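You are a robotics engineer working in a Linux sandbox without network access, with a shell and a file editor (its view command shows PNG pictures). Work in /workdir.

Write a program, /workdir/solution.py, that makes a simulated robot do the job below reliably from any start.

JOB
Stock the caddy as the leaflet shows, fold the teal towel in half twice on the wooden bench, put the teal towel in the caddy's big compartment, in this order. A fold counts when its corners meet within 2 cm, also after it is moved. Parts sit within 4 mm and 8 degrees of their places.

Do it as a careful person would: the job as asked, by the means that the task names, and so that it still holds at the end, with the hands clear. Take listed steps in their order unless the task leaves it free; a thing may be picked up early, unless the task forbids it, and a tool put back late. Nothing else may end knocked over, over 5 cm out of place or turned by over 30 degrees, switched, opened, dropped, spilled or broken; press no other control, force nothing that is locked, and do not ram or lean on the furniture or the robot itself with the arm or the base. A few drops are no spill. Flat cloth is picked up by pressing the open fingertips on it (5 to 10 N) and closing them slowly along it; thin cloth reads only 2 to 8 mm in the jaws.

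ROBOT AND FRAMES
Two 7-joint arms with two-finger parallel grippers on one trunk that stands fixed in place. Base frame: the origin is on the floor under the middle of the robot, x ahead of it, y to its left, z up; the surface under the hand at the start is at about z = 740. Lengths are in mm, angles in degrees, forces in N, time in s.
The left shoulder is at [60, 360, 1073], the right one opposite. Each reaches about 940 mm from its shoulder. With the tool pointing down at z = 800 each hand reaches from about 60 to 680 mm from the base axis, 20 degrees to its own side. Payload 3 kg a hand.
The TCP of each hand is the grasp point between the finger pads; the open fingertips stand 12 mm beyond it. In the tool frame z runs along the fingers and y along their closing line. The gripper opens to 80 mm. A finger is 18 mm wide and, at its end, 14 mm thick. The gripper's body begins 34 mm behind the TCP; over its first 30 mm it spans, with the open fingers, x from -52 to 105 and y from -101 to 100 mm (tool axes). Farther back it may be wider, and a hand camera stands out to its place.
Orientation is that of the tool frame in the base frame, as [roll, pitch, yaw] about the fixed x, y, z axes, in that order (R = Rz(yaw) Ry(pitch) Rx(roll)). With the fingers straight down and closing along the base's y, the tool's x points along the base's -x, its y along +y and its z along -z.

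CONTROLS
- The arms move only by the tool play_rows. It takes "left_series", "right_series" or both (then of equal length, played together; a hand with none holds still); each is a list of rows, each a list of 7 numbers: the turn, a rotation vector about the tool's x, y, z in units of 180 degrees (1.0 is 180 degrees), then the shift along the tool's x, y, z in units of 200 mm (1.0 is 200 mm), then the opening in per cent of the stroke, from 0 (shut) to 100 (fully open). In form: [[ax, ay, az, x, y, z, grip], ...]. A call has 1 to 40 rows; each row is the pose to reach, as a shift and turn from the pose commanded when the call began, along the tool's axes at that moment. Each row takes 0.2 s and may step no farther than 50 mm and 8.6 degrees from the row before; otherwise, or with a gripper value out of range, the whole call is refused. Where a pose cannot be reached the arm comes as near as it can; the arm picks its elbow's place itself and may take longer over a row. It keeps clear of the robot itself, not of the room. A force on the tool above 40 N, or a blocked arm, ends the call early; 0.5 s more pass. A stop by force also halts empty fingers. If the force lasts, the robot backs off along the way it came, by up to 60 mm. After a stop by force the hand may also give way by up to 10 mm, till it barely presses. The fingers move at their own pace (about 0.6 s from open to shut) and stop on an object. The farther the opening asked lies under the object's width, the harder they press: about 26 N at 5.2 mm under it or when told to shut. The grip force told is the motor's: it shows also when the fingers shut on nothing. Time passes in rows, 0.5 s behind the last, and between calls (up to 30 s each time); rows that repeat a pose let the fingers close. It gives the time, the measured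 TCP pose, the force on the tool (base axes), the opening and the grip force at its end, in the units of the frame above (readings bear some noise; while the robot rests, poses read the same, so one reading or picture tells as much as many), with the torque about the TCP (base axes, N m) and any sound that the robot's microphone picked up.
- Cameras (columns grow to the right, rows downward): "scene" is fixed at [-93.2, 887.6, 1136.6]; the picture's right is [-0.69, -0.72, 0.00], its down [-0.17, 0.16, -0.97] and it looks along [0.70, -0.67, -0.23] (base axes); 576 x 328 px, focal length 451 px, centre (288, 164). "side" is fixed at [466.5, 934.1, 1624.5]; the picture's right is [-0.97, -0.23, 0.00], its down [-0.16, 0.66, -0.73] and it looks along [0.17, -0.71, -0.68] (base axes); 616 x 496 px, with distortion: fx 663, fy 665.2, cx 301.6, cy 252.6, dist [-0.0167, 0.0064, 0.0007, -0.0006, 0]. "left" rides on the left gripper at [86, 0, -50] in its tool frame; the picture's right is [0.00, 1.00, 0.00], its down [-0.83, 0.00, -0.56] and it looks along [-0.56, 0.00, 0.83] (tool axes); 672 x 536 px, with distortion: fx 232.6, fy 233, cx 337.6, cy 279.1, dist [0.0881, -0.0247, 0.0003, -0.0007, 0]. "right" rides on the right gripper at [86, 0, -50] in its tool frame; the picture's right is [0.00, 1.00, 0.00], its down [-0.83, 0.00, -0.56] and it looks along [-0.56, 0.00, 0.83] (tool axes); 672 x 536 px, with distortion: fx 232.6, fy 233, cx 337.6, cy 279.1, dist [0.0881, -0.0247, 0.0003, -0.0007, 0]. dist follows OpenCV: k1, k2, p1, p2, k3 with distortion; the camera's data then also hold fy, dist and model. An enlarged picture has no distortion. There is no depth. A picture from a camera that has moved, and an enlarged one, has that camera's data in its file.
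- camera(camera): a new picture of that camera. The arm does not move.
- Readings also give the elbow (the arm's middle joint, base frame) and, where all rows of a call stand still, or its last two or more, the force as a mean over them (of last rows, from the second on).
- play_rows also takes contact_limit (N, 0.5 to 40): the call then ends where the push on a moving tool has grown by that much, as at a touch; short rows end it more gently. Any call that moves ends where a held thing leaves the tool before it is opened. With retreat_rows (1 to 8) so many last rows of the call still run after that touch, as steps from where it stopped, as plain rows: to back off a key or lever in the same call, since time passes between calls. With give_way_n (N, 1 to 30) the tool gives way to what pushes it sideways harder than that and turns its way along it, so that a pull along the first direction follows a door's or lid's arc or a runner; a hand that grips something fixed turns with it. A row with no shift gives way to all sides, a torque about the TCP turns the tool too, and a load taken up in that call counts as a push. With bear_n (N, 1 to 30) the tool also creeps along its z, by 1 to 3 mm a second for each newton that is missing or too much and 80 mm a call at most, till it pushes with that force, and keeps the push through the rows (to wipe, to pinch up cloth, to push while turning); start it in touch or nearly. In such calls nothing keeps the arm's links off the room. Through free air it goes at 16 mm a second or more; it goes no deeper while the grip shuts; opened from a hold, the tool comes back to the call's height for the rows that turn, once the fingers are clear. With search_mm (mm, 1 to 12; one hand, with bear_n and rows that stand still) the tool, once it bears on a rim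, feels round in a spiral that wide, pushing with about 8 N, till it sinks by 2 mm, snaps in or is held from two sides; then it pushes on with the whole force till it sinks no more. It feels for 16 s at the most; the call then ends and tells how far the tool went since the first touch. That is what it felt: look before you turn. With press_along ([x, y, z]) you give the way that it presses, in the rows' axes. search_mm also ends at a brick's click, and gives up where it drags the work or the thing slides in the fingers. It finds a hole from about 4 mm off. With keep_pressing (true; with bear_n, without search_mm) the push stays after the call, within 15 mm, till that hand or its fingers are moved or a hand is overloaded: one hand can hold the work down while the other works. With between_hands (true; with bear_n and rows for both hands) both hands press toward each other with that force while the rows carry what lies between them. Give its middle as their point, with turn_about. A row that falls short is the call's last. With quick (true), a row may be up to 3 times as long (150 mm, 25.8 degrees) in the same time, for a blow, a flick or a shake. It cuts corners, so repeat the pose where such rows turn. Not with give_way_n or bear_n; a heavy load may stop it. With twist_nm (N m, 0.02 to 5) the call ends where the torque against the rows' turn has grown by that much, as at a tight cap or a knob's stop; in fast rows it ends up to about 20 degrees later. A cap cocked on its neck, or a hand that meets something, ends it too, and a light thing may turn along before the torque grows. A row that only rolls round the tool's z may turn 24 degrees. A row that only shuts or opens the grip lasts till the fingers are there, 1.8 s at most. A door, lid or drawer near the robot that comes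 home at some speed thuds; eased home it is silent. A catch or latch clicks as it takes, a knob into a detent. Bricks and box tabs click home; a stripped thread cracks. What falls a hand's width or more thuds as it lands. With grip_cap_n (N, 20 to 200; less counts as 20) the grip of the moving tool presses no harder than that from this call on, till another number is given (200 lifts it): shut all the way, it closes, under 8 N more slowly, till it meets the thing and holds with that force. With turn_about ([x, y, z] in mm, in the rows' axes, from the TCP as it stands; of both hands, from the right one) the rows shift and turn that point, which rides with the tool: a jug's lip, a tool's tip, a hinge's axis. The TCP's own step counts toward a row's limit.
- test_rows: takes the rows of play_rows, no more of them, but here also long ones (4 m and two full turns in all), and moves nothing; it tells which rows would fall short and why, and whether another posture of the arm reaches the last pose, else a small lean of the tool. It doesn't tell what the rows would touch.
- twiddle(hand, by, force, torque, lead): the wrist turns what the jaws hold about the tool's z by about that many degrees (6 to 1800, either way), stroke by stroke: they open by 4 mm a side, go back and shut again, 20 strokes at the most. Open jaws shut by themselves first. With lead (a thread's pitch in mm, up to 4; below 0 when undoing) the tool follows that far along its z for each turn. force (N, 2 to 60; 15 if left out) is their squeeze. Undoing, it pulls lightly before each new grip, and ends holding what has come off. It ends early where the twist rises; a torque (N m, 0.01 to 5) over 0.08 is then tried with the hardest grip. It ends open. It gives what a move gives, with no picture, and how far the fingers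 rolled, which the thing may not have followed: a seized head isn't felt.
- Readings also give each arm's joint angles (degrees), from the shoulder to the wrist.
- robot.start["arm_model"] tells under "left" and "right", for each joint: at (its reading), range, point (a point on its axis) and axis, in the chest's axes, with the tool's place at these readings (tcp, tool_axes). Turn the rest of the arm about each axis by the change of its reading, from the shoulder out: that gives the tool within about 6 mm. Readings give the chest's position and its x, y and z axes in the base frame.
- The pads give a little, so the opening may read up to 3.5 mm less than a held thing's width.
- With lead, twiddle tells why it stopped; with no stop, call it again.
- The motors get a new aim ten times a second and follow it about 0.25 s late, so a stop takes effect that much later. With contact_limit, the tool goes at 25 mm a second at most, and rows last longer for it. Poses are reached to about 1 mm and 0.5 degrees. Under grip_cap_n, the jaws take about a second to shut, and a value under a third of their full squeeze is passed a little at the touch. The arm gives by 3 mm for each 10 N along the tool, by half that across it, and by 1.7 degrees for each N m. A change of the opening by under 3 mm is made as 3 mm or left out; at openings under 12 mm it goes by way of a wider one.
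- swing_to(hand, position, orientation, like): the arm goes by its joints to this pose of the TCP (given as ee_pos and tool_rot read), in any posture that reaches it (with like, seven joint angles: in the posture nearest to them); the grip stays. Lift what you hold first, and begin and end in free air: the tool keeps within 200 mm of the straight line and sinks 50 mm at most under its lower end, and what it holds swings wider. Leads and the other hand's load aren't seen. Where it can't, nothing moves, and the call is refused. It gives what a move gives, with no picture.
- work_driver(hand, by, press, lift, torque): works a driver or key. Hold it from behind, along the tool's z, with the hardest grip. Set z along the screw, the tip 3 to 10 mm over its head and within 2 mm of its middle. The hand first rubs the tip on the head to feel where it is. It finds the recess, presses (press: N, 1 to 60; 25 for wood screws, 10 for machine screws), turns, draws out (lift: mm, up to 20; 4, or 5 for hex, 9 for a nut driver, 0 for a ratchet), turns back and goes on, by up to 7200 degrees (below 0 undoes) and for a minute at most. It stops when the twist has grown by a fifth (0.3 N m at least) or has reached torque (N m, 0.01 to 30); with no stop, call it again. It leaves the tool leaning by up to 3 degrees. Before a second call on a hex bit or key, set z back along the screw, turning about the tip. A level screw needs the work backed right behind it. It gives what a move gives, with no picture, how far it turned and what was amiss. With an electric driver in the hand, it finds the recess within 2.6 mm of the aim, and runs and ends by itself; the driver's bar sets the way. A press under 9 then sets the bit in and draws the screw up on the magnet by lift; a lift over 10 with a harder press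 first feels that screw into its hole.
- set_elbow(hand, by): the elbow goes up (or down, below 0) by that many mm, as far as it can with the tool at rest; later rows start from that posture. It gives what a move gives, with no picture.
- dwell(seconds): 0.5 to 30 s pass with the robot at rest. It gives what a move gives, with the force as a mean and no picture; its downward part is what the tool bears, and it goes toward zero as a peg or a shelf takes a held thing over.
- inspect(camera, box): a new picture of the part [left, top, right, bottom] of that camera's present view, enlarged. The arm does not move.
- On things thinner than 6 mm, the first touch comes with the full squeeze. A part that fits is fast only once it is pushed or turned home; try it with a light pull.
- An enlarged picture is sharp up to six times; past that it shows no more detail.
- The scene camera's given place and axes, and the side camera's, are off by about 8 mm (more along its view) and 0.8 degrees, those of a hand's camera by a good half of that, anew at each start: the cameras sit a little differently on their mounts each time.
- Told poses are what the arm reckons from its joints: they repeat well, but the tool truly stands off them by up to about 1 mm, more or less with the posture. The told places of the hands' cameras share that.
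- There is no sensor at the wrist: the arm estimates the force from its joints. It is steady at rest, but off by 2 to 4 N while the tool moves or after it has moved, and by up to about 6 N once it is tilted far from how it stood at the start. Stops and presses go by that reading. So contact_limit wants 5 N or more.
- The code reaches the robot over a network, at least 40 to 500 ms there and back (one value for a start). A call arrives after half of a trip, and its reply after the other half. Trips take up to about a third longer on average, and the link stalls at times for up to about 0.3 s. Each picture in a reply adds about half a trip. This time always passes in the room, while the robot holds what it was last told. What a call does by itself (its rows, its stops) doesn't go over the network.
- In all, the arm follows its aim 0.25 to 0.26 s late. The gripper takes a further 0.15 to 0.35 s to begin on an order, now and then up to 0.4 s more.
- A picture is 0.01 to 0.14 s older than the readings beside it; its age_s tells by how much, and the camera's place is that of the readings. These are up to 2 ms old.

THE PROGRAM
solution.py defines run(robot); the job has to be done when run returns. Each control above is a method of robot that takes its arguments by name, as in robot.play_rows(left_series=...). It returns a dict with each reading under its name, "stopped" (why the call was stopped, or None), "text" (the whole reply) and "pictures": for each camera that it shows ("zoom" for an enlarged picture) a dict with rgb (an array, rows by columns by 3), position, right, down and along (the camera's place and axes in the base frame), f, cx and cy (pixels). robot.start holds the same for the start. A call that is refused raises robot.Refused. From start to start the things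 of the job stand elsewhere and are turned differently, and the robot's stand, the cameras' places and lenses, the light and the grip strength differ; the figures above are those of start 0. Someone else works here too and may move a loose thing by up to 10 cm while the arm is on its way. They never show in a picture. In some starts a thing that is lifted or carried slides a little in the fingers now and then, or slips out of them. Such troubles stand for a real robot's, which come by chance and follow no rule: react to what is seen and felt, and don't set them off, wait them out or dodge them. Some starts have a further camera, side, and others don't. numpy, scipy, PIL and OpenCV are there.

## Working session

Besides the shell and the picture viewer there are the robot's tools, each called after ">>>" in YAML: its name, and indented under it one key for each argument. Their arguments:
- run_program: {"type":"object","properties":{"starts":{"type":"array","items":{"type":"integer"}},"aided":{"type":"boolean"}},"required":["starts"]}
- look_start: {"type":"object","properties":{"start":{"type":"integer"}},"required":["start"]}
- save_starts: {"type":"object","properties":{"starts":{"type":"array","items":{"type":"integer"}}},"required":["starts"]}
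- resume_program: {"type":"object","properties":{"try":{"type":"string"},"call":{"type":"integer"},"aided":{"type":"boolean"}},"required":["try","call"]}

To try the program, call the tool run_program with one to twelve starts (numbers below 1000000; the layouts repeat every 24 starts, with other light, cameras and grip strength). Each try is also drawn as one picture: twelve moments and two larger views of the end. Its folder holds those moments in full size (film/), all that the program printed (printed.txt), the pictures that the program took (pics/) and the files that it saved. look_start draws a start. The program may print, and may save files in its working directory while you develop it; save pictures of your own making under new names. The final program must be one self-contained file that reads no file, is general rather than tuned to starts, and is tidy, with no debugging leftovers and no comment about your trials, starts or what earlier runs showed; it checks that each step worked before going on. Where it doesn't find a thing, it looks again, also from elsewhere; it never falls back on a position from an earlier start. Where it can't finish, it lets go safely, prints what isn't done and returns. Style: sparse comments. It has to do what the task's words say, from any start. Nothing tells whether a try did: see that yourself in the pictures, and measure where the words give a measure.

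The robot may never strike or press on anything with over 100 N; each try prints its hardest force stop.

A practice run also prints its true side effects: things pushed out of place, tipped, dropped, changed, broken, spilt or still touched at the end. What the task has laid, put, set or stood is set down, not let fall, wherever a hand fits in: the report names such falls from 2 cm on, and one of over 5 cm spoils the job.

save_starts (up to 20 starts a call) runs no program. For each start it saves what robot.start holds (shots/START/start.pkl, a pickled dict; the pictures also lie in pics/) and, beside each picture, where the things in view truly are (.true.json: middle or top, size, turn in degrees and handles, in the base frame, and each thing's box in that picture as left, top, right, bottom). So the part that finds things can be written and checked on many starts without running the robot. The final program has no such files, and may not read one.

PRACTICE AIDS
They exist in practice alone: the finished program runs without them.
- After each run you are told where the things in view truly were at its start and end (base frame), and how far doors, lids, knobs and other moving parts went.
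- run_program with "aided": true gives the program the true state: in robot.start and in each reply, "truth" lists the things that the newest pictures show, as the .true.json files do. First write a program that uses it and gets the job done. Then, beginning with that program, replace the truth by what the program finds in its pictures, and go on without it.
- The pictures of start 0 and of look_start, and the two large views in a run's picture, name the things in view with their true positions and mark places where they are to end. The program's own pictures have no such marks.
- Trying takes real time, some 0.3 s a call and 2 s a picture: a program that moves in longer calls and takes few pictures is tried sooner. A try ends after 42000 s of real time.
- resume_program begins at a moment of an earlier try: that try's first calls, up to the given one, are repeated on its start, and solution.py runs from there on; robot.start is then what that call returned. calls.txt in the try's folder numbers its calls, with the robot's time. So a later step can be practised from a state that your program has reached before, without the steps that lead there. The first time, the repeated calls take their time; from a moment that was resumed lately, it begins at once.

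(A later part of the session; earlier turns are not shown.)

```bash
cd /workdir && wc -l src/*.py && cat src/g_towel.py
```

```text
   174 src/a_core.py
   218 src/b_hands.py
   139 src/c_outline.py
   481 src/d_find.py
    87 src/e_room.py
   443 src/f_stock.py
   534 src/g_towel.py
    32 src/h_run.py
  2108 total


# ---------------------------------------------------------------- spreading the towel

OVERHANG = 20.0
FRONT, SIDEWAYS = 180.0, -90.0


def survey(hands, room):
    """The towel's outline, from above."""
    plan = Plan(room.corner - 80, room.corner + (560, 600))
    for offset, tilt in (((180, 180), -10), ((150, 330), 0), ((230, 100), 10)):
        hands.travel(RIGHT, To(at(room.corner + offset, 1026), tool(0, tilt), OPEN), 860)
        towel = towel_outline(hands.look(RIGHT), plan)
        if towel is not None:
            return towel
    raise Failed("the towel is not to be seen")


def lane(room):
    """The y of the spread towel's middle: clear of the bench's right edge and, as far as may be, of the caddy."""
    walls = np.vstack(room.caddy.walls())
    limit = walls[walls[:, 0] < room.corner[0] + 200, 1].min(initial=np.inf)
    return float(np.clip(limit - SIDE / 2 - 38, room.corner[1] + 150, max(room.corner[1] + 180, -410)))


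def on_cloth(view, pose, opening, towel):
    """Whether the towel still lies round both fingertips."""
    teal = tealness(view.rgb)
    tip, ahead, aside = pose.p + FINGERTIP * pose.R[:, 2], unit(pose.R[:, 0] * (1, 1, 0)), pose.R[:, 1]
    offsets = [(-12, -12), (-12, 0), (-12, 12), (-12, 24), (0, 18), (0, 28), (12, 18), (12, 28), (24, 18)]
    for side in (1, -1):
        spots = [at(tip + side * max(opening / 2 + across, 0) * aside + along * ahead, BENCH_Z + 3) for across, along in offsets]
        spots = [spot for spot in spots if towel.depth(spot) > 4]
        if len(spots) < 3 or (view.sample(teal, np.array([spots])) > 0.3).mean() < 0.7:
            return False
    return True


def drag(hands, room, towel, track, opening=76.0):
    """Presses both fingertips on the towel and slides them along a track of (xy, heading across the tips).

    Returns where the spot that was pressed lies now."""
    def poses(flip, tilt):
        turns = [tool(angle + flip, tilt) for _, angle in track]
        return [To(at(xy, BENCH_Z + 2 + abs(tilt) / 7) - FINGERTIP * R[:, 2], R) for (xy, _), R in zip(track, turns)]

    def worth(flip, tilt):
        yaws = [yaw_and_tilt(RIGHT, w.p, w.R)[0] for w in poses(flip, tilt)]
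        if np.abs(np.diff(yaws) - np.diff([angle for _, angle in track])).max() > 90:
            return -99
        return min(10, *[merit(RIGHT, w.p, w.R, opening, cloud) for w in poses(flip, tilt)]) - abs(tilt) / 8 - abs(yaws[0]) / 90

    cloud = room.cloud()
    ways = sorted([(worth(flip, tilt), flip, tilt) for flip in (0, 180) for tilt in (0, 12, -12, 24, -24)], reverse=True)
    for score, flip, tilt in ways[:4]:
        first, *rest = poses(flip, tilt)
        above = To(first.p + 90 * UP, first.R, opening)
        if score > -4 and hands.can(RIGHT, route(RIGHT, hands.now(RIGHT), above, CLEAR_Z) + [first] + rest):
            break
    else:
        note("NO DRAG", ways[:3])
        return track[0][0]
    hands.travel(RIGHT, above)
    hands.go(RIGHT, To(first.p + 6 * UP), step=22)
    press = dict(bear_n=7, press_along=[float(v) for v in -first.R[2]])
    hands.go(RIGHT, To(), To(), To(), **press)
    now = hands.now(RIGHT)
    pressed = on_cloth(hands.look(RIGHT), now, opening, towel)
    note("drag", score, yaw_and_tilt(RIGHT, first.p, first.R), [np.r_[xy - room.corner, a] for xy, a in (track[0], track[-1])], "z", now.p[2], pressed)
    if pressed:
        hands.go(RIGHT, *[To(at(w.p, now.p[2]), w.R) for w in rest], step=18, turn=6, **press)
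    hands.rise(RIGHT, 830)
    return track[-1 if pressed else 0][0]


@dataclass
class Hold:
    """Where to press the towel; the rest of it lies toward `trail` and reaches so far. It may come within `brink` of an edge."""
    spot: np.ndarray
    trail: float
    reach: float
    opening: float = 76.0
    brink: float = 29.0

    def firm(self, towel, room):
        tips = [self.spot + side * (self.opening / 2 + 5) * toward(self.trail + 90) for side in (1, -1)]
        return all(towel.depth(tip) > 9 and (tip > room.corner + 12).all() for tip in tips)

    def creases(self, towel, within):
        return int((np.linalg.norm(towel.creases - self.spot, axis=1) < within).sum())

    def edge(self):
        return min((SIDEWAYS, FRONT), key=lambda edge: abs(wrap(edge - self.trail)))


def comb(hands, room, towel, hold, edge):
    """Turns the towel, slides it till all but the pressed spot hangs over an edge of the bench, and draws it back."""
    turn, radius = wrap(edge - hold.trail), np.clip(dist(hold.spot, towel.middle), 50, 105)
    way = int(edge == SIDEWAYS)
    line = np.array([min(room.corner[0] + 205, 750), lane(room)])

    def inside(far):
        return np.where(np.arange(2) == way, room.corner + far, line), hold.trail + turn

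    start = hold.spot + radius * toward(hold.trail)
    end = inside(np.clip((start - room.corner)[way] - 60, 30, 105))[0]
    shares = np.linspace(0, 1, 2 + int(abs(turn) / 30))
    track = [(start + (end - start) * k - radius * toward(hold.trail + turn * k), hold.trail + turn * k) for k in shares]
    back = min(hold.reach + 14, 305 if way else 815 - room.corner[0])
    return drag(hands, room, towel, track + [inside(hold.brink)] * 3 + [inside(back)], hold.opening)


def holds_on(towel):
    """Holds at the outline's corners and along it, each with the doubt that it is at the cloth's own hem."""
    for corner in towel.corners():
        for inset, opening in ((58, 66), (56, 50), (52, 34), (46, 20)):
            doubt = max(1.5 - corner["score"], 0) * 8 + (66 - opening) / 3
            yield doubt, Hold(corner["tip"] + inset * corner["inward"], heading(corner["inward"]), 412 - inset, opening)
    for index in range(0, len(towel.points), 10):
        middle, way, bend = fit_line(towel.run(index, -50, 50))
        yield min(bend * 3, 20) + min(fit_line(towel.run(index, -130, 130))[2], 20), Hold(
            middle + 42 * leftward(way), heading(leftward(way)), SIDE - 20)


def comb_flaws(hands, room, towel, square, last):
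    """Combs the towel from its smoothest corner or edge, though not from where it was held last."""
    flaws = np.vstack([square.bare, towel.creases, towel.middle]).mean(0) - towel.middle

    def cost(doubt, hold):
        lee = unit(flaws) @ toward(hold.trail) * (towel.area > 0.45 * SPREAD ** 2)
        again = sum(dist(hold.spot, spot) < 50 for spot in last)
        return doubt + hold.creases(towel, 30 + hold.opening / 2.5) * 0.7 + wrap(hold.edge() - hold.trail) ** 2 / 500 - 12 * lee + 45 * again

    holds = [(cost(doubt, hold), hold) for doubt, hold in holds_on(towel) if hold.firm(towel, room)]
    score, hold = min(holds, key=lambda h: h[0], default=(0, Hold(towel.middle, SIDEWAYS, 200, 40)))
    note("hold", score, hold.reach, hold.opening)
    return comb(hands, room, towel, hold, hold.edge())


def comb_square(hands, room, towel, square, last):
    """Combs the towel from a far edge over the front of the bench, so that it ends square to it."""
    holds = [Hold(square.toward(side, SIDE / 2 - 45), square.yaw + side + 180, SIDE - 42) for side in (0, 90, -90)]
    holds = [hold for hold in holds if hold.firm(towel, room) and hold.creases(towel, 130) < 25]
    if not holds:
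        return comb_flaws(hands, room, towel, square, last)
    hold = min(holds, key=lambda h: abs(wrap(FRONT - h.trail)) + 3 * h.creases(towel, 130) + 60 * sum(dist(h.spot, s) < 50 for s in last))
    return comb(hands, room, towel, hold, FRONT)


class Spreading:
    """Lays the towel flat, step by step, with its near hem a little over the bench's edge."""

    def __init__(self):
        self.last, self.clean = [], False

    def step(self, hands, room, towel):
        """Makes the next move; once none is needed, returns the near hem's corners, by hand."""
        square = Square(towel, room.corner)
        corners = {hand: square.toward(angle, SPREAD / 2 ** 0.5) for hand, angle in ((LEFT, 135), (RIGHT, -135))}
        over = room.corner[0] - np.array([corners[LEFT][0], corners[RIGHT][0]])
        self.clean |= all(towel.depth(c + 16 * unit(square.middle - c)) > 0 for c in corners.values()) and over.max() < 15
        note("towel", square.middle - room.corner, square.yaw, "area", towel.area / SPREAD ** 2 * 100, "filled", square.filled * 100, "creases", len(towel.creases), over, self.clean)
        if square.filled < 0.86 or towel.area < 0.6 * SPREAD ** 2:
            self.last, self.clean = [comb_flaws(hands, room, towel, square, self.last)], False
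        elif (not self.clean or square.filled < 0.95 or len(towel.creases) > 40 or abs(square.yaw) > 6
              or abs(square.middle[1] - lane(room)) > 30 or over.min() < -60):
            self.last, self.clean = [comb_square(hands, room, towel, square, self.last)], False
        elif np.abs(over - OVERHANG).max() > 6:
            spot, way = square.toward(180, 50), over.mean() - OVERHANG
            drag(hands, room, towel, [(spot, 0), (spot + (way + 2 * np.sign(way), 0), -square.yaw)])
        else:
            return corners
        return None


# ---------------------------------------------------------------- folding

HEM_HOLD = {LEFT: tool(90, -30), RIGHT: tool(-90, -20)}
HEM_POSTURE = {LEFT: [110, 57, -58, 105, 100, 20, 70], RIGHT: [-8, -6, -15, 152, 76, 30, -6]}
SIDES = ((LEFT, 1), (RIGHT, -1))
CORNER_INSET, LEAN, HEM_Z = 22.0, 42.0, 744.0
# how far the lower fingertip stands off the bench's edge, its height, and the opening
SCOOP = ((32, 703, 80), (3, 703, 80), (3, 706, 80), (3, 715, 80), (3, 724, 72), (3, 731, 62), (3, 736, 52), (3, 739, 42),
         (3, 741, 32), (2, 742, 22), (1, 743, 12), *[(0, HEM_Z, 0)] * 4)


def holding_hem(hold, xy, z, lean=LEAN, way=0.0, grip=0.0, back=0.0):
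    """The pose with the lower fingertip at a point, closing across a hem and leaning toward the cloth, which lies toward `way`."""
    R = about("z", way) @ about("y", -lean) @ hold
    middle = at(xy, z) + grip / 2 * R[:, 1] * np.sign(R[2, 1])
    return To(middle - (FINGERTIP + 9 * abs(hold[2, 0]) + back) * R[:, 2], R, grip)


def before_hem(hold, spot, way=0.0):
    return holding_hem(hold, spot - 60 * toward(way), 870, 35, way, OPEN, 20)


def lies_as_before(hands, hand, room, towel):
    view, now = hands.look(hand), hands.now(hand)
    for box in finger_boxes(OPEN):
        view.cover(now.p + (box[:3] + CUBE * (box[3:] + 3)) @ now.R.T)
    grid = Plan(towel.points.min(0) - 40, towel.points.max(0) + 40, 8).xy.reshape(-1, 2)
    depth, spots = np.array([towel.depth(p) for p in grid]), np.insert(grid, 2, BENCH_Z + 6, axis=1)
    telling = (grid > room.corner + 10).all(1) & (abs(abs(depth) - 24) < 12) & view.shows(spots) & (view.sample(view.clear, spots[None])[0] > 0)
    agrees = (view.sample(tealness(view.rgb), spots[None])[0] > 0.3) == (depth > 0)
    note("as before", hand, telling.sum(), agrees[telling].mean() * 100)
    return agrees[telling].sum() >= 0.7 * telling.sum()


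def bite(hands, hand):
    """How far from the fingertips the cloth is seen to reach into the closed jaws."""
    view = hands.look(hand).seen_from(hands.now(hand))
    slit = np.array([[(0, y, z) for y in np.arange(-6, 6.1, 0.3)] for z in np.arange(FINGERTIP, -30, -0.5)])
    cloth = view.sample(tealness(view.rgb), slit).max(1) > 0.35
    note("bite", hand, 0.5 * np.argmin(np.r_[cloth, False]))
    return 0.5 * np.argmin(np.r_[cloth, False])


def scoop(hands, room, towel, holds, spots, way):
    """Brings a finger up under a hem that stands over the bench's edge and closes on both its faces; tells whether it holds."""
    def poses(*steps):
        return {h: [holding_hem(holds[h], spots[h] - off * toward(way), z, LEAN, way, grip) for off, z, grip in steps] for h in spots}

    if not all(lies_as_before(hands, hand, room, towel) for hand in spots):
        return False
    stop = hands.move(poses((50, 740, OPEN))) or hands.move(poses(*SCOOP), step=14)
    note("held", [hands.width(h) for h in spots], *[hands.read[h + "_ft_force"] for h in spots])
    if stop or not holding_cloth(hands, *spots) or min(bite(hands, hand) for hand in spots) < 18 * (len(spots) - 1):
        hands.move(poses((2, 742, 20), (5, 738, 40), (12, 730, 60), (30, 730, 70), (55, 745, OPEN)), step=10)
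        hands.move({h: [before_hem(holds[h], spots[h], way)] for h in spots})
        return False
    return True


def holding_cloth(hands, *which):
    return all(0.8 < hands.width(hand) < 25 for hand in which)


def abreast(spots, z, lean=LEAN, grip=0.0):
    return {h: holding_hem(HEM_HOLD[h], spots[h], z, lean, 0, grip) for h in SHOULDER}


def together(hands, *ways, **options):
    return hands.move({h: [way[h] for way in ways] for h in SHOULDER}, **options)


def lower_hem(hands, room, middle):
    """Where the corners of the trailing hem lie on the bench, by hand; None if they are not seen."""
    plan = Plan((room.corner[0] - 50, middle - 220), (room.corner[0] + 125, middle + 220))
    corners = {}
    for hand, side in SIDES:
        view = hands.look(hand)
        part = towel_outline(view, plan)
        guess = None if part is None else part.points[(part.points @ (-1, side)).argmax()]
        if guess is None or not view.shows(at(guess, BENCH_Z + 2), 12):
            return None
        corner = part.corner_near(guess, 15)
        corners[hand] = guess if corner is None else corner
    note("hem", [c - room.corner for c in corners.values()])
    lies_well = abs(dist(*corners.values()) - SIDE) < 14 and all(c[0] > room.corner[0] - 8 for c in corners.values())
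    return corners if lies_well else None


def fold_once(hands, room, towel, corners):
    """Takes the near hem by both corners, trails the towel onto the bench and lays the hem back on the other."""
    edge = room.corner[0]
    spots = {h: np.array([edge + 1, corners[h][1] - side * (CORNER_INSET + 1.5)]) for h, side in SIDES}
    middle, half = (spots[LEFT][1] + spots[RIGHT][1]) / 2, SIDE / 2 - CORNER_INSET

    def both(x, z, lean, grip=0.0):
        way = abreast({h: (edge + x, middle + side * half) for h, side in SIDES}, z, lean, grip)
        return way if slack(LEFT, way[LEFT].p, way[LEFT].R) > 5 else both(x - 3, z, lean, grip)

    def trail(height):
        stop = together(hands, both(0, 1030, 22), both(-35, 1030, 22), both(-35, height, 22), step=30)
        if stop or together(hands, both(50, height, 28), both(168, 880, 42), both(118, 838, 27), step=20):
            return None
        bite(hands, LEFT), bite(hands, RIGHT)
        return lower_hem(hands, room, middle)

    def lay_back(hem):
        along = unit(hem[LEFT] - hem[RIGHT])
        inward = -leftward(along)
        ends = {h: (hem[LEFT] + hem[RIGHT]) / 2 + side * half * along + (spots[h][0] - corners[h][0] + 6) * inward for h, side in SIDES}
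        note("ends", *[e - room.corner for e in ends.values()])

        def short_of(far, z, lean=LEAN, grip=0.0):
            return abreast({h: ends[h] + far * inward for h in ends}, z, lean, grip)

        together(hands, short_of(55, 815, 34), short_of(16, 780, 40), short_of(0, 757), step=15)
        together(hands, *[short_of(0, z, LEAN, grip) for z, grip in ((759, 14), (761, 24), (760, 34), (758, 34))])
        together(hands, short_of(-30, 760, LEAN, 34), short_of(-45, 790, LEAN, 34), short_of(-70, 900, 30, 34), step=14)

    for hand in (RIGHT, LEFT):
        hands.swing(hand, both(-35, ALOFT_Z, 22, OPEN)[hand], HEM_POSTURE[hand])
    ready = not hands.move({h: [before_hem(HEM_HOLD[h], spots[h])] for h in spots})
    if ready and scoop(hands, room, towel, HEM_HOLD, spots, 0):
        together(hands, both(0, 790, 36), both(0, 900, 28), step=30)
        for height in (1006, 1011, 1002):
            hem = trail(height) if holding_cloth(hands, LEFT, RIGHT) else None
            if hem is not None and holding_cloth(hands, LEFT, RIGHT):
                lay_back(hem)
                break
        else:
            together(hands, both(150, 900, 30), both(150, 765, 30), *[both(150, 765, 30, 30)] * 3, both(0, 900, 30, 30), step=20)
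    hands.go(LEFT, To(hands.p(LEFT) + (-40, 60, 90)))
    hands.park(LEFT)


def lined_up(hands, room, towel, box, size, anchor, place, across=0):
    """Whether the folded towel lies square to the bench with the middle of one side at a place; if not, slides it there."""
    way = place - box.point(*anchor)
    note("box", box.middle - room.corner, box.yaw, box.size, box.filled * 100, "way", way)
    if abs(box.yaw) < 2.5 and abs(way @ anchor) < 4 and dist(way, 0) < 15:
        return True
    spot = box.point(*anchor) - about("z", box.yaw)[:2, :2] @ (size * anchor / 2)
    drag(hands, room, towel, [(spot, across + box.yaw), (np.array(place) - size * anchor / 2 + unit(way), across)])
    return False


def fold_again(hands, room, towel, box, size):
    """Takes the strip's right end, which stands over the bench's edge, and carries it over to the left end."""
    hold, left_end = tool(-90), box.point(-0.06, 1)
    start = np.array([box.point(-0.06, -1)[0], room.corner[1] + 1])
    end = left_end - (start[1] - left_end[1] + size[1] + 15) * toward(box.yaw + 90)

    def arc_at(share, z, lean):
        return holding_hem(hold, start + (end - start) * share, z, lean, 90)

    hands.go(RIGHT, before_hem(hold, start, 90))
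    if scoop(hands, room, towel, {RIGHT: hold}, {RIGHT: start}, 90):
        hands.go(RIGHT, arc_at(0.03, 775, 38), arc_at(0.2, 830, 25), arc_at(0.5, 863, 0), arc_at(0.72, 846, -15), step=20)
        hands.go(RIGHT, arc_at(0.92, 797, -18), arc_at(1, 757, -18), step=15)
        hands.set_grip(RIGHT, 56)
        hands.go(RIGHT, To(hands.p(RIGHT) + (0, 10, 50)), step=15)
    hands.rise(RIGHT, 950)


# ---------------------------------------------------------------- putting the towel away

PACKET_TILTS = (0, 15, -18, -35)
PACKET_WAY = {LEFT: 0, RIGHT: 90}
PACKET, PACKET_OPENING = 150.0, 30.0


def layings(hand, tilt, room):
    """Paths that trail the hanging towel over a wall, which sweeps its layers one way, into the big compartment.

    They come with their merits, the best first; the last pose is for the open hand."""
    middle, cloud, found = room.caddy.compartment(), room.cloud(), []
    for (side, outside), askew, flipped in product(((0, 214), (180, 150)), (0, 12, -12), (0, 1)):
        way, hold = room.caddy.yaw + side + askew, tool(180 * flipped - 90, tilt)

        def pose(far, z, lean):
            return holding_hem(hold, middle + far * toward(way), z, lean, way)

        def worth(*poses):
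            return min(10, *[merit(hand, w.p, w.R, PACKET_OPENING, cloud) for w in poses])

        first = max((15, 30, 0, 45), key=lambda lean: worth(pose(outside, 879, lean)) - abs(lean - 20) / 20)
        if worth(pose(outside, 879, first)) < 1:
            continue
        paths = []
        for last, high in product((20, 8, 32), (0, 15, 30, 45)):
            end = -46 + high / 3
            stops = ((outside, 915), (outside, 879), (95, 872), (20, 826 + high / 2), (end, 768 + high), (end - 18, 780 + high))
            path = [pose(far, z, first + (last - first) * share) for (far, z), share in zip(stops, (0, 0, 0.3, 0.7, 1, 1))]
            score = worth(*path[-2:])
            if score > 1:
                paths.append((min(score, worth(*path[:-2])) - high / 8 - abs(last - 22) / 12, path))
        score, path = max(paths, key=lambda p: p[0], default=(-99, None))
        if score > -6:
            found.append((score - abs(askew) / 6 - 20 * flipped - 2 * (path[0].p[0] < room.corner[0] + 20), path))
    return sorted(found, key=lambda f: -f[0])


def carryings(hand, start, end):
    """Routes over the stocked caddy; in some the hand stands upright while it turns."""
    for height in (1085, 1050):
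        yield route(hand, start, end, height)
        a, b = (To(at(start.p + (end.p - start.p) * share, height), tool(yaw_and_tilt(hand, w.p, w.R)[0]))
                for share, w in ((0.3, start), (0.6, end)))
        yield route(hand, start, a, height) + route(hand, a, b, height) + route(hand, b, end, height)


def way_on(hands, hand, before, laying):
    """A route from the end of one path to the start of another, such that the arm can go all three; or None."""
    return next((way for way in carryings(hand, before[-1], laying[0]) if hands.can(hand, before + way + laying)), None)


def spine_spot(hand, room):
    """Where the folded towel's spine is to stand over the bench's edge for this hand."""
    return np.array([room.corner[0] + 1, lane(room) + 70]) if hand == LEFT else room.corner + (115, 1)


def ways_into_caddy(hand, room):
    """A hand's ways to lay the towel into the caddy, as (merit, tilt, path), the best first."""
    found = []
    for tilt in PACKET_TILTS:
        taking = holding_hem(tool(-90, tilt), spine_spot(hand, room), HEM_Z, LEAN, PACKET_WAY[hand])
        ease = posture(hand, taking.p, taking.R)[0]
        if ease > 3:
            found += [(score + min(ease, 8) / 4 - abs(tilt) / 20, tilt, path) for score, path in layings(hand, tilt, room)[:4]]
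    note("ways", hand, sorted([f[0] for f in found])[::-1][:5])
    return sorted(found, key=lambda f: -f[0])


def plan_stowing(hands, hand, room, spot):
    """The hand's tilt and the paths that lift, carry and lay the towel, or None."""
    way = PACKET_WAY[hand]
    for score, tilt, laying in ways_into_caddy(hand, room):
        hold = tool(-90, tilt)
        taking = route(hand, hands.now(hand), before_hem(hold, spot, way), ALOFT_Z)
        taking += [holding_hem(hold, spot - off * toward(way), z, LEAN, way, grip) for off, z, grip in (*SCOOP[:2], SCOOP[-1])]
        lifting = [holding_hem(hold, spot + far * toward(way), z, lean, way) for far, z, lean in ((25, 790, 32), (60, 860, 20), (65, 910, 15))]
        carrying = way_on(hands, hand, taking + lifting, laying)
        if carrying is not None:
            note("stow", hand, tilt, score, laying[-2].p, wrap(heading(laying[0].p - laying[-1].p) - room.caddy.yaw), laying[0].R[2, 1], laying[-1].R[2, 1])
            return tilt, lifting, carrying, laying
    return None


def caddy_in_sight(hands, hand, room):
    view = hands.look(hand)
    caddy, clarity = room.caddy.fitted(view)
    if clarity < 1.5:
        caddy, clarity = (spot_caddy(view) or caddy).fitted(view)
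    note("over caddy", caddy.xy - room.caddy.xy, clarity * 10, hands.width(hand))
    return caddy if clarity > 1.5 else room.caddy


def put_away(hands, hand, room, towel, spot, plan):
    """Takes the folded towel by its spine and lays it into the big compartment; tells whether it got there."""
    tilt, lifting, carrying, laying = plan
    hold, way = tool(-90, tilt), PACKET_WAY[hand]
    hands.travel(hand, before_hem(hold, spot, way), ALOFT_Z)
    if not scoop(hands, room, towel, {hand: hold}, {hand: spot}, way):
        return False
    stop = hands.go(hand, *lifting, step=20) or not holding_cloth(hands, hand) or hands.go(hand, *carrying[:-1], step=25, turn=5)
    if not stop:
        planned, room.caddy = room.caddy, caddy_in_sight(hands, hand, room)
        if dist(planned.xy, room.caddy.xy) > 8 or abs(wrap(planned.yaw - room.caddy.yaw)) > 4:
            ways = ((way_on(hands, hand, [hands.now(hand)], path), path) for _, path in layings(hand, tilt, room))
            laying = next((way + path for way, path in ways if way), None)
            if laying is None:
                raise Failed("the caddy has been moved out of reach")
        stop = hands.go(hand, *laying[:-4], step=20, turn=5) or hands.go(hand, *laying[-4:-1], step=10)
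    hands.look(hand)
    laid = not stop and holding_cloth(hands, hand)
    hands.set_grip(hand, PACKET_OPENING)
    if laid:
        hands.go(hand, To(laying[-1].p), To(laying[-1].p + 40 * UP), step=8)
    hands.rise(hand, ALOFT_Z)
    return laid


class Stowing:
    """Brings the folded towel's spine over the edge from which a hand can take it to the caddy, and has it carried there."""

    def __init__(self, room):
        self.way, self.combs = PACKET_WAY[RIGHT], 0
        merits = {hand: max([w[0] for w in ways_into_caddy(hand, room)], default=-99) for hand in SHOULDER}
        self.choice = sorted(merits, key=lambda hand: -merits[hand] - 1.5 * (hand == RIGHT))

    def step(self, hands, room, towel, box):
        """Makes the next move; tells whether the towel is in the caddy."""
        if not self.choice:
            raise Failed("no way to lay the towel into the caddy")
        hand = self.choice[0]
        way, spot = PACKET_WAY[hand], spine_spot(hand, room)
        inward = np.round(toward(way))
        if self.combs < 2 and sum(towel.depth(crease) > 24 for crease in towel.creases) > 4:
            # a corner that has fallen back over the top drops out once it hangs
            hold = Hold(box.middle - 58 * toward(self.way + box.yaw), self.way + box.yaw, PACKET, brink=14)
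            if dist(comb(hands, room, towel, hold, hold.edge()), hold.spot) > 1:
                self.way, self.combs = hold.edge(), self.combs + 1
        elif way != self.way:
            end = spot + 75 * inward
            if drag(hands, room, towel, [(box.middle, a) for a in np.linspace(self.way + box.yaw, way, 3)] + [(end, way)]) is end:
                self.way = way
        elif lined_up(hands, room, towel, box, box.size, inward, spot + (PACKET - OVERHANG - 3) * inward, way):
            spot = np.where(inward, spot, box.point(*-inward))
            room.caddy = find_caddy(hands, RIGHT, room.caddy.xy)
            make_way(hands, hand)
            plan = plan_stowing(hands, hand, room, spot)
            if plan is not None:
                return put_away(hands, hand, room, towel, spot, plan)
            self.choice.pop(0)
        return False


def fold_and_stow(hands, room):
    """Looks at the towel and makes the move that its shape calls for, till it is carried to the caddy."""
    spreading, made, sizes, stowing = Spreading(), 0, {}, None
    for _ in range(45):
        make_way(hands, RIGHT)
        towel = survey(hands, room)
        box = Box(towel)
        folds = box.folds() if box.folds() <= made else 0
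        size = sizes.setdefault(folds, box.size)
        if folds == 0:
            corners = spreading.step(hands, room, towel)
            if corners is not None:
                note("SPREAD")
                fold_once(hands, room, towel, corners)
                spreading, made, sizes = Spreading(), 1, {}
                note("FOLD1")
        elif folds == 1:
            if lined_up(hands, room, towel, box, size, (0, 1), room.corner + (115, size[1] - OVERHANG - 2)):
                fold_again(hands, room, towel, box, size)
                made, stowing = 2, None
                note("FOLD2")
        else:
            stowing = stowing or Stowing(room)
            if stowing.step(hands, room, towel, box):
                return
    raise Failed("the towel does not fold neatly")


def check_towel(hands, room):
    make_way(hands, LEFT)
    hands.travel(LEFT, viewpoint(LEFT, at(room.caddy.compartment(), FLOOR_Z), 300, 0, -25, 1000), 1000)
    view = hands.look(LEFT)
    room.caddy = room.caddy.fitted(view, 2.5, 6)[0]
    middle = room.caddy.compartment()
    plan = Plan(middle - 260, middle + 260, 2.0)
    line = plan.outline(plan.draw(view, tealness(view.rgb), WALL_Z) > 0.4)
    if line is None:
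        raise Failed("it is not to be seen there")
    inside = (line - middle) @ about("z", room.caddy.yaw)[:2, :2]
    note("in compartment", inside.min(0), inside.max(0), Box(Outline(line)).size, Outline(line).area / SPREAD ** 2 * 100)
    if np.abs(inside).max() > 118:
        raise Failed("it reaches over the wall")
```

```bash
cd /workdir && cat src/a_core.py src/b_hands.py src/h_run.py && cat build.sh q19.py tb.sh
```

```text
"""Stock the caddy as its leaflet shows, fold the teal towel twice and put it into the caddy."""
from copy import copy
from dataclasses import dataclass, field, replace
from itertools import product, zip_longest

import cv2
import numpy as np
from scipy import ndimage
from scipy.optimize import least_squares
from scipy.spatial.transform import Rotation

LEFT, RIGHT = "left", "right"
SHOULDER = {LEFT: np.array([60.0, 360.0, 1073.0]), RIGHT: np.array([60.0, -360.0, 1073.0])}
BENCH_Z = 740.0
CLEAR_Z, ALOFT_Z = 960.0, 1030.0
OPEN = 80.0
UP = np.array([0.0, 0.0, 1.0])
CAMERA_AT = np.array([86.0, 0.0, -50.0])
CAMERA_LOOKS = np.array([-0.56, 0.0, 0.83])


class Failed(Exception):
    pass


def note(*words):
    pass


# ---------------------------------------------------------------- geometry

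def unit(v):
    v = np.asarray(v, float)
    return v / max(np.linalg.norm(v), 1e-9)


def dist(a, b):
    return float(np.linalg.norm(np.asarray(a, float) - b))


def at(xy, z):
    return np.array([xy[0], xy[1], z], float)


def heading(v):
    return float(np.degrees(np.arctan2(v[1], v[0])))


def toward(angle):
    return np.array([np.cos(np.radians(angle)), np.sin(np.radians(angle))])


def leftward(v):
    return np.array([-v[1], v[0]])


def wrap(angle):
    return (angle + 180.0) % 360.0 - 180.0


def about(axis, angle):
    return Rotation.from_euler(axis, angle, degrees=True).as_matrix()


def turn_between(a, b):
    return float(np.degrees(Rotation.from_matrix(a.T @ b).magnitude()))


def tool(yaw, tilt=0.0):
    """Fingers down, camera on the side away from `yaw`; a tilt swings the fingers toward `yaw`."""
    return about("z", yaw) @ about("y", -tilt) @ np.diag([-1.0, 1.0, -1.0])


# ---------------------------------------------------------------- pictures

class View:
    """A picture with its camera. `mount` corrects the camera's place and turn, in its own axes."""

    def __init__(self, picture, mount=None):
        self.rgb = np.ascontiguousarray(picture["rgb"][:, :, :3])
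        self.told_at = np.array(picture["position"], float)
        axes = np.array([picture["right"], picture["down"], picture["along"]], float).T
        self.told_axes = Rotation.from_matrix(axes).as_matrix()
        self.f = np.array([picture["f"], picture.get("fy", picture["f"])], float)
        self.c = np.array([picture["cx"], picture["cy"]], float) - 0.5
        self.lens = np.array(picture.get("dist", np.zeros(5)), float)
        self.clear, self.known_slopes = np.ones(self.rgb.shape[:2], np.uint8), {}
        self.remount(np.zeros(6) if mount is None else mount)

    def remount(self, mount):
        self.eye = self.told_at + self.told_axes @ mount[:3]
        self.axes = self.told_axes @ Rotation.from_rotvec(mount[3:], degrees=True).as_matrix()

    def balance(self, gains):
        """Takes out a colour cast; what is blown out stays so."""
        rgb = self.rgb.astype(np.float32)
        self.rgb = np.clip(np.maximum(rgb * gains, 3 * rgb - 510) + 0.5, 0, 255).astype(np.uint8)
        return self

    def seen_from(self, pose):
        """The same picture, with the camera's place told in the tool's axes."""
        view = copy(self)
        view.eye, view.axes = (self.eye - pose.p) @ pose.R, pose.R.T @ self.axes
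        return view

    def project(self, points):
        q = (np.asarray(points, float) - self.eye) @ self.axes
        depth = np.maximum(q[..., 2], 1e-3)
        x, y = q[..., 0] / depth, q[..., 1] / depth
        r2 = np.minimum(x * x + y * y, 4.0)
        k1, k2, p1, p2, k3 = self.lens
        gain = 1 + r2 * (k1 + r2 * (k2 + r2 * k3))
        u = x * gain + 2 * p1 * x * y + p2 * (r2 + 2 * x * x)
        v = y * gain + p1 * (r2 + 2 * y * y) + 2 * p2 * x * y
        return np.stack([u, v], -1) * self.f + self.c

    def shows(self, points, margin=3):
        uv = self.project(points)
        ahead = (np.asarray(points) - self.eye) @ self.axes[:, 2] > 10
        return ahead & ((uv > margin) & (uv < np.array(self.rgb.shape[1::-1]) - margin)).all(-1)

    def rays(self, pixels):
        pixels = np.asarray(pixels, float)
        k = np.array([[self.f[0], 0, self.c[0]], [0, self.f[1], self.c[1]], [0, 0, 1]])
        xy = cv2.undistortPoints(pixels.reshape(-1, 1, 2), k, self.lens).reshape(-1, 2)
        d = np.column_stack([xy, np.ones(len(xy))]) @ self.axes.T
        return (d / np.linalg.norm(d, axis=1, keepdims=True)).reshape(pixels.shape[:-1] + (3,))

    def on_level(self, pixels, z):
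        d = self.rays(pixels)
        return self.eye + d * ((z - self.eye[2]) / np.minimum(d[..., 2], -1e-3))[..., None]

    def slopes(self, blur):
        blur = round(blur, 1)
        if blur not in self.known_slopes:
            soft = cv2.GaussianBlur(self.rgb.astype(np.float32), (0, 0), blur)
            self.known_slopes[blur] = [cv2.Sobel(soft, cv2.CV_32F, k, 1 - k, scale=0.125) * self.clear[..., None] for k in (1, 0)]
        return self.known_slopes[blur]

    def cover(self, points):
        """Leaves the edges within these points' outline out of account."""
        self.known_slopes = {}
        cv2.fillConvexPoly(self.clear, cv2.convexHull(np.clip(self.project(points), -5000, 5000).astype(np.int32)), 0)

    def sample(self, image, points):
        uv = self.project(points).astype(np.float32)
        return cv2.remap(image, uv[..., 0], uv[..., 1], cv2.INTER_LINEAR, borderValue=0)


class Plan:
    """A grid on the bench: rows run along x, columns along y."""

    def __init__(self, low, high, pitch=1.0):
        self.low, self.pitch = np.array(low, float), pitch
        self.xy = np.stack(np.meshgrid(np.arange(low[0], high[0], pitch), np.arange(low[1], high[1], pitch),
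                                       indexing="ij"), -1)

    def draw(self, view, image, z):
        return view.sample(image, np.dstack([self.xy, np.full(self.xy.shape[:2], z)]))

    def outline(self, mask):
        contours, _ = cv2.findContours(mask.astype(np.uint8), cv2.RETR_EXTERNAL, cv2.CHAIN_APPROX_NONE)
        if not contours:
            return None
        line = max(contours, key=cv2.contourArea)[:, 0, ::-1] * self.pitch + self.low
        return line if cv2.contourArea(line.astype(np.float32), True) > 0 else line[::-1]


def tealness(rgb):
    """Above 0.5 where the picture shows the towel."""
    r, g, b = cv2.split(cv2.GaussianBlur(rgb.astype(np.float32), (0, 0), 0.7))
    green = (g - r) / (g + r + 12)
    blue = (b - g) / (b + g + 12)
    return np.clip(np.minimum(green / 0.24, np.minimum((0.17 - blue) / 0.12, (blue + 0.26) / 0.16)), 0, 1)


# ---------------------------------------------------------------- moving

class To:
    """A waypoint; what is left out stays as it was. The grip is the opening in mm."""

    def __init__(self, p=None, R=None, grip=None):
        self.p, self.R, self.grip = None if p is None else np.array(p, float), R, grip

    def after(self, last):
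        return To(*(old if new is None else new for new, old in
                    ((self.p, last.p), (self.R, last.R), (self.grip, last.grip))))


TOOL = To(np.zeros(3), np.eye(3))
PARKED = {LEFT: To((400, 560, 1050), tool(0)), RIGHT: To((400, -560, 1050), tool(0))}
PARKED_POSTURE = {LEFT: [-20, 0, 0, 130, 0, 60, -20], RIGHT: [20, 0, 0, 130, 0, 60, 20]}
SHORT = "out of reach"
FINGER_GREY = np.array([1.015, 1.005, 0.98])


def between(a, b, share):
    turn = Rotation.from_matrix(a.R.T @ b.R).as_rotvec() * share
    return To(a.p + (b.p - a.p) * share, a.R @ Rotation.from_rotvec(turn).as_matrix(), b.grip)


def wrist(hand, p, R):
    """Where the wrist stands when it is as near to the shoulder as this pose allows."""
    axis = R[:, 2]
    flange = p - 207 * axis
    back = SHOULDER[hand] - flange
    return flange + 88 * unit(back - axis * (back @ axis))


def slack(hand, p, R):
    """How much farther the arm could stretch."""
    return 712 - dist(wrist(hand, np.asarray(p, float), R), SHOULDER[hand])


def posture(hand, p, R):
    """The easiest posture of the arm at a pose: its room to the joints' ends and to full stretch, and its wrist's place."""
    roll = np.repeat(np.arange(-208, 119, 2.0), 2)
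    out = -np.column_stack(toward(roll if hand == LEFT else -roll)) @ R[:, :2].T
    joint = p - 207 * R[:, 2] - 88 * out
    span = np.linalg.norm(joint - SHOULDER[hand], axis=1)
    line = (joint - SHOULDER[hand]) / span[:, None]
    a, b = line @ R[:, 2], (line * out).sum(1)
    with np.errstate(invalid="ignore"):
        cone = np.arccos((392.8 ** 2 + span ** 2 - 326.6 ** 2) / (2 * 392.8 * span)) + 0.2116
        bend = np.arctan2(b, a) + np.resize([1, -1], len(roll)) * np.arccos(np.cos(cone) / np.hypot(a, b))
        forearm = np.outer(np.cos(bend), R[:, 2]) + np.sin(bend)[:, None] * out
        hinge = np.cross(line, forearm) / np.sin(cone)[:, None]
        twist = np.degrees(np.arccos((hinge * np.cross(out, R[:, 2])).sum(1).clip(-1, 1)))
        swing = np.degrees(np.arccos(((hinge * np.cross(UP, line)).sum(1) / np.hypot(*line.T[:2])).clip(-1, 1)))
    room = np.minimum.reduce([160 - twist, wrap(np.degrees(bend)) + 20, roll + 205, 115 - roll, 60 - swing, 716 - span])
    ease = np.nan_to_num(np.minimum(0.6 * room, 14) - swing / 15 - twist / 120, nan=-99)
    return ease.max(), joint[ease.argmax()]


def bearing(hand, p):
    return heading(p[:2] - SHOULDER[hand][:2])


def yaw_and_tilt(hand, p, R):
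    """The angles of `tool` for this pose, the yaw taken within the turn that the wrist has."""
    middle = bearing(hand, p) + (-45 if hand == LEFT else 45)
    yaw = middle + wrap(heading(R[:, 1]) - 90 - middle)
    return np.array([yaw, np.degrees(np.arctan2(R[:2, 2] @ toward(yaw), -R[2, 2]))])


def route(hand, start, end, height):
    """Waypoints that go up to a clear height, over (drawn in where the arm would be too short) and down.

    The hand turns while it leans least, which keeps the wrist from folding over."""
    a, b = (at(w.p, max(w.p[2], height)) for w in (start, end))
    first, last = (yaw_and_tilt(hand, w.p, w.R) for w in (start, end))
    spare = min(slack(hand, a, start.R), slack(hand, b, end.R))
    path = [To(a, start.R)] * int(a[2] > start.p[2] + 1)
    count = int(max(dist(a, b) / 120, np.abs(last - first).max() / 22)) + 1
    for share in np.arange(1, count) / count:
        yawed = share ** 0.5 if abs(last[1]) > abs(first[1]) else 1 - (1 - share) ** 0.5
        p, R = a + (b - a) * share, tool(*first + (last - first) * (yawed, share))
        while slack(hand, p, R) < min(spare + 120 * min(share, 1 - share), 40):
            p = p - at(toward(bearing(hand, p)), 0) * 4
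        path.append(To(p, R))
    return path + [To(b, end.R, end.grip)] + [end] * int(b[2] > end.p[2] + 1)


def viewpoint(hand, target, far, turn=0.0, tilt=-10.0, lowest=CLEAR_Z):
    """A pose whose camera looks at the target, more aslant where the arm is too short."""
    for lean in np.arange(tilt, 40, 5) if abs(turn) < 120 else np.arange(tilt, -56, -5):
        R = tool(bearing(hand, target) + turn, lean)
        p = target - R @ (far * CAMERA_LOOKS + CAMERA_AT)
        p = p + R @ CAMERA_LOOKS * min(0, (lowest - p[2]) / (R[2] @ CAMERA_LOOKS))
        if slack(hand, p, R) > 25:
            break
    return To(p, R)


class Hands:
    def __init__(self, robot):
        self.robot = robot
        self.read = robot.start if "t" in robot.start else robot.dwell(seconds=0.5)
        self.grip = {h: min(self.width(h), OPEN) if self.width(h) > 12 else 0.0 for h in SHOULDER}
        self.sunk = {h: np.zeros(3) for h in SHOULDER}
        self.mount, self.gains = {h: np.zeros(6) for h in SHOULDER}, {}

    def p(self, hand):
        return np.array(self.read[hand + "_ee_pos"], float)

    def R(self, hand):
        return about("xyz", self.read[hand + "_tool_rot"])

    def width(self, hand):
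        return float(self.read[hand + "_width"])

    def now(self, hand):
        return To(self.p(hand) + self.sunk[hand], self.R(hand), self.grip[hand])

    def look(self, hand):
        """A picture from the hand's camera. The grey fingers in its first one tell the camera's colour cast."""
        view = View(self.robot.camera(camera=hand)["pictures"][hand], self.mount[hand])
        if hand not in self.gains:
            spots = [(11, side * (self.width(hand) / 2 + y), z) for side, y, z in product((1, -1), (12, 14, 16), range(-30, -19, 2))]
            grey = np.median(view.seen_from(self.now(hand)).sample(view.rgb, np.array([spots]))[0], axis=0) + 1
            self.gains[hand] = np.clip(FINGER_GREY * grey.mean() / grey, 0.8, 1.25)
        return view.balance(self.gains[hand])

    def steps(self, paths, step, turn):
        last = {h: self.now(h) for h in paths}
        steps = {h: [] for h in paths}
        for k in range(max(map(len, paths.values()))):
            aim = {h: (path[k] if k < len(path) else To()).after(last[h]) for h, path in paths.items()}
            n = max(max(dist(aim[h].p, last[h].p) / step, turn_between(aim[h].R, last[h].R) / turn) for h in paths)
            n = max(int(np.ceil(n)), 1)
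            for h in paths:
                steps[h] += [between(last[h], aim[h], i / n) for i in range(1, n + 1)]
            last = aim
        return steps

    def rows(self, hand, steps):
        now = self.now(hand)
        return [[float(v) for v in (*Rotation.from_matrix(now.R.T @ s.R).as_rotvec() / np.pi,
                                    *now.R.T @ (s.p - now.p) / 200, s.grip * 100 / OPEN)] for s in steps]

    def move(self, paths, step=42.0, turn=7.5, **options):
        """Plays the hands' waypoints side by side; returns why the move was stopped, or None."""
        steps = self.steps(paths, step, turn)
        total = len(next(iter(steps.values())))
        for first in range(0, total, 38):
            part = {h: s[first:first + 38] for h, s in steps.items()}
            series = {h + "_series": self.rows(h, s) for h, s in part.items()}
            self.read = self.robot.play_rows(**series, **options)
            for h, s in part.items():
                self.grip[h] = s[-1].grip
                way = self.R(h) @ options.get("press_along", UP)
                self.sunk[h] = way * 0.33 * options.get("bear_n", 0)
            if self.read["stopped"]:
                note("stopped", self.read["stopped"])
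                return self.read["stopped"]
            if any(dist(self.p(h), s[-1].p) > 8 or turn_between(self.R(h), s[-1].R) > 5 for h, s in part.items()):
                if not options or first + 38 < total:
                    note("short", *[(h, s[-1].p, self.p(h), self.read[h + "_joint angles"]) for h, s in part.items()][0])
                    return SHORT
        return None

    def can(self, hand, path):
        last, steps = self.now(hand), []
        for waypoint in path:
            last = waypoint.after(last)
            steps.append(last)
        rows = np.array(self.rows(hand, steps))
        for before, turn in zip(rows[:, :3], rows[1:, :3]):
            # past half a turn, the rotation vectors have to run on without a jump
            turn[:] = min(turn, turn - 2 * unit(turn), key=lambda way: dist(way, before))
        try:
            reply = self.robot.test_rows(**{hand + "_series": rows.tolist()})["text"]
        except self.robot.Refused:
            return False
        if "every row" not in reply: note("test", reply[:120])
        return "every row is in reach" in reply

    def go(self, hand, *path, **options):
        return self.move({hand: list(path)}, **options)

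    def travel(self, hand, end, height=CLEAR_Z):
        """Goes over everything to a pose; an arm that is wound up or gets stuck starts afresh from its parking place."""
        if self.wound_up(hand) or self.go(hand, *route(hand, self.now(hand), end, height)):
            self.park(hand)
            stop = self.go(hand, *route(hand, self.now(hand), end, height))
            if stop and dist(self.p(hand), end.p) > 40:
                raise Failed(f"the {hand} hand could not go on ({stop})")

    def wound_up(self, hand):
        angles = np.abs(self.read[hand + "_joint angles"])
        return max(angles[0], angles[2]) > 140

    def rise(self, hand, z, **options):
        if self.p(hand)[2] < z:
            return self.go(hand, To(at(self.p(hand), z)), **options)

    def set_grip(self, hand, grip):
        self.go(hand, *[To(grip=grip)] * 3)
        return self.width(hand)

    def swing(self, hand, pose, like):
        """Goes by the joints, high over the bench, into the posture nearest to `like`."""
        self.rise(hand, ALOFT_Z)
        angles = Rotation.from_matrix(pose.R).as_euler("xyz", degrees=True)
        self.read = self.robot.swing_to(hand=hand, position=pose.p.tolist(), orientation=angles.tolist(), like=like)
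        self.sunk[hand] = np.zeros(3)
        note("swing", hand, self.read[hand + "_joint angles"], self.read["stopped"])
        if self.read["stopped"]:
            raise Failed(f"the {hand} hand met something on its way")

    def park(self, hand):
        self.swing(hand, PARKED[hand], PARKED_POSTURE[hand])


# ---------------------------------------------------------------- the job

def stand_down(hands, room):
    """Sets down whatever a hand still holds, and lifts both hands clear."""
    for hand in SHOULDER:
        if room is not None and hands.grip[hand] == 0 and hands.width(hand) > 0.8:
            over_bench = np.maximum(hands.p(hand)[:2], room.corner + 60)
            hands.go(hand, To(at(over_bench, hands.p(hand)[2])), step=20)
            hands.go(hand, To(at(over_bench, BENCH_Z + 20)), step=5, contact_limit=7)
            hands.set_grip(hand, min(hands.width(hand) + 16, OPEN))
        hands.rise(hand, 1000, step=25)


def run(robot):
    hands, room = Hands(robot), None
    steps = [("the caddy is not stocked", stock_caddy), ("the towel is not folded and put away", fold_and_stow),
             ("the towel does not lie well in the big compartment", check_towel)]
    try:
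        room = get_bearings(hands)
        while steps:
            steps[0][1](hands, room)
            steps.pop(0)
        print("Done: the caddy is stocked, and the towel lies folded in its big compartment.")
    except Exception as reason:
        note(__import__("traceback").format_exc())
        print(f"Not done: {'; '.join(text for text, _ in steps[:2])} ({reason}).")
    try:
        stand_down(hands, room)
    except robot.Refused as reason:
        print(f"The hands could not be lifted clear ({reason}).")
#!/bin/bash
# build.sh [probe.py] : src + dev + probe -> solution.py ; build.sh final : src only
if [ "$1" = final ]; then cat src/*.py > solution.py; else cat src/*.py dev.py $1 > solution.py; fi
python3 -m py_compile solution.py
_run = run
def run(robot):
    global DEV_TOWEL
    DEV_TOWEL = False
    robot = Spy(robot)
    _fs = fold_and_stow
    def fs(h, room):
        global DEV_TOWEL
        DEV_TOWEL = True; Spy.origin = np.r_[room.corner, 0]; note("STOCKING DONE"); _fs(h, room)
    globals()["fold_and_stow"] = fs
    _run(robot)
    if "teal towel" in robot.truth:
        cs = np.array(robot.truth["teal towel"]["own_corners"])
        note("GAPS", sorted(round(dist(cs[i], cs[j])) for i in range(4) for j in range(i)))
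#!/bin/bash
# towel probe build: src + dev + mounts + tprobe + probe
(cat src/*.py dev.py; python3 mounts.py; cat tprobe.py $1) > solution.py; python3 -m py_compile solution.py
```

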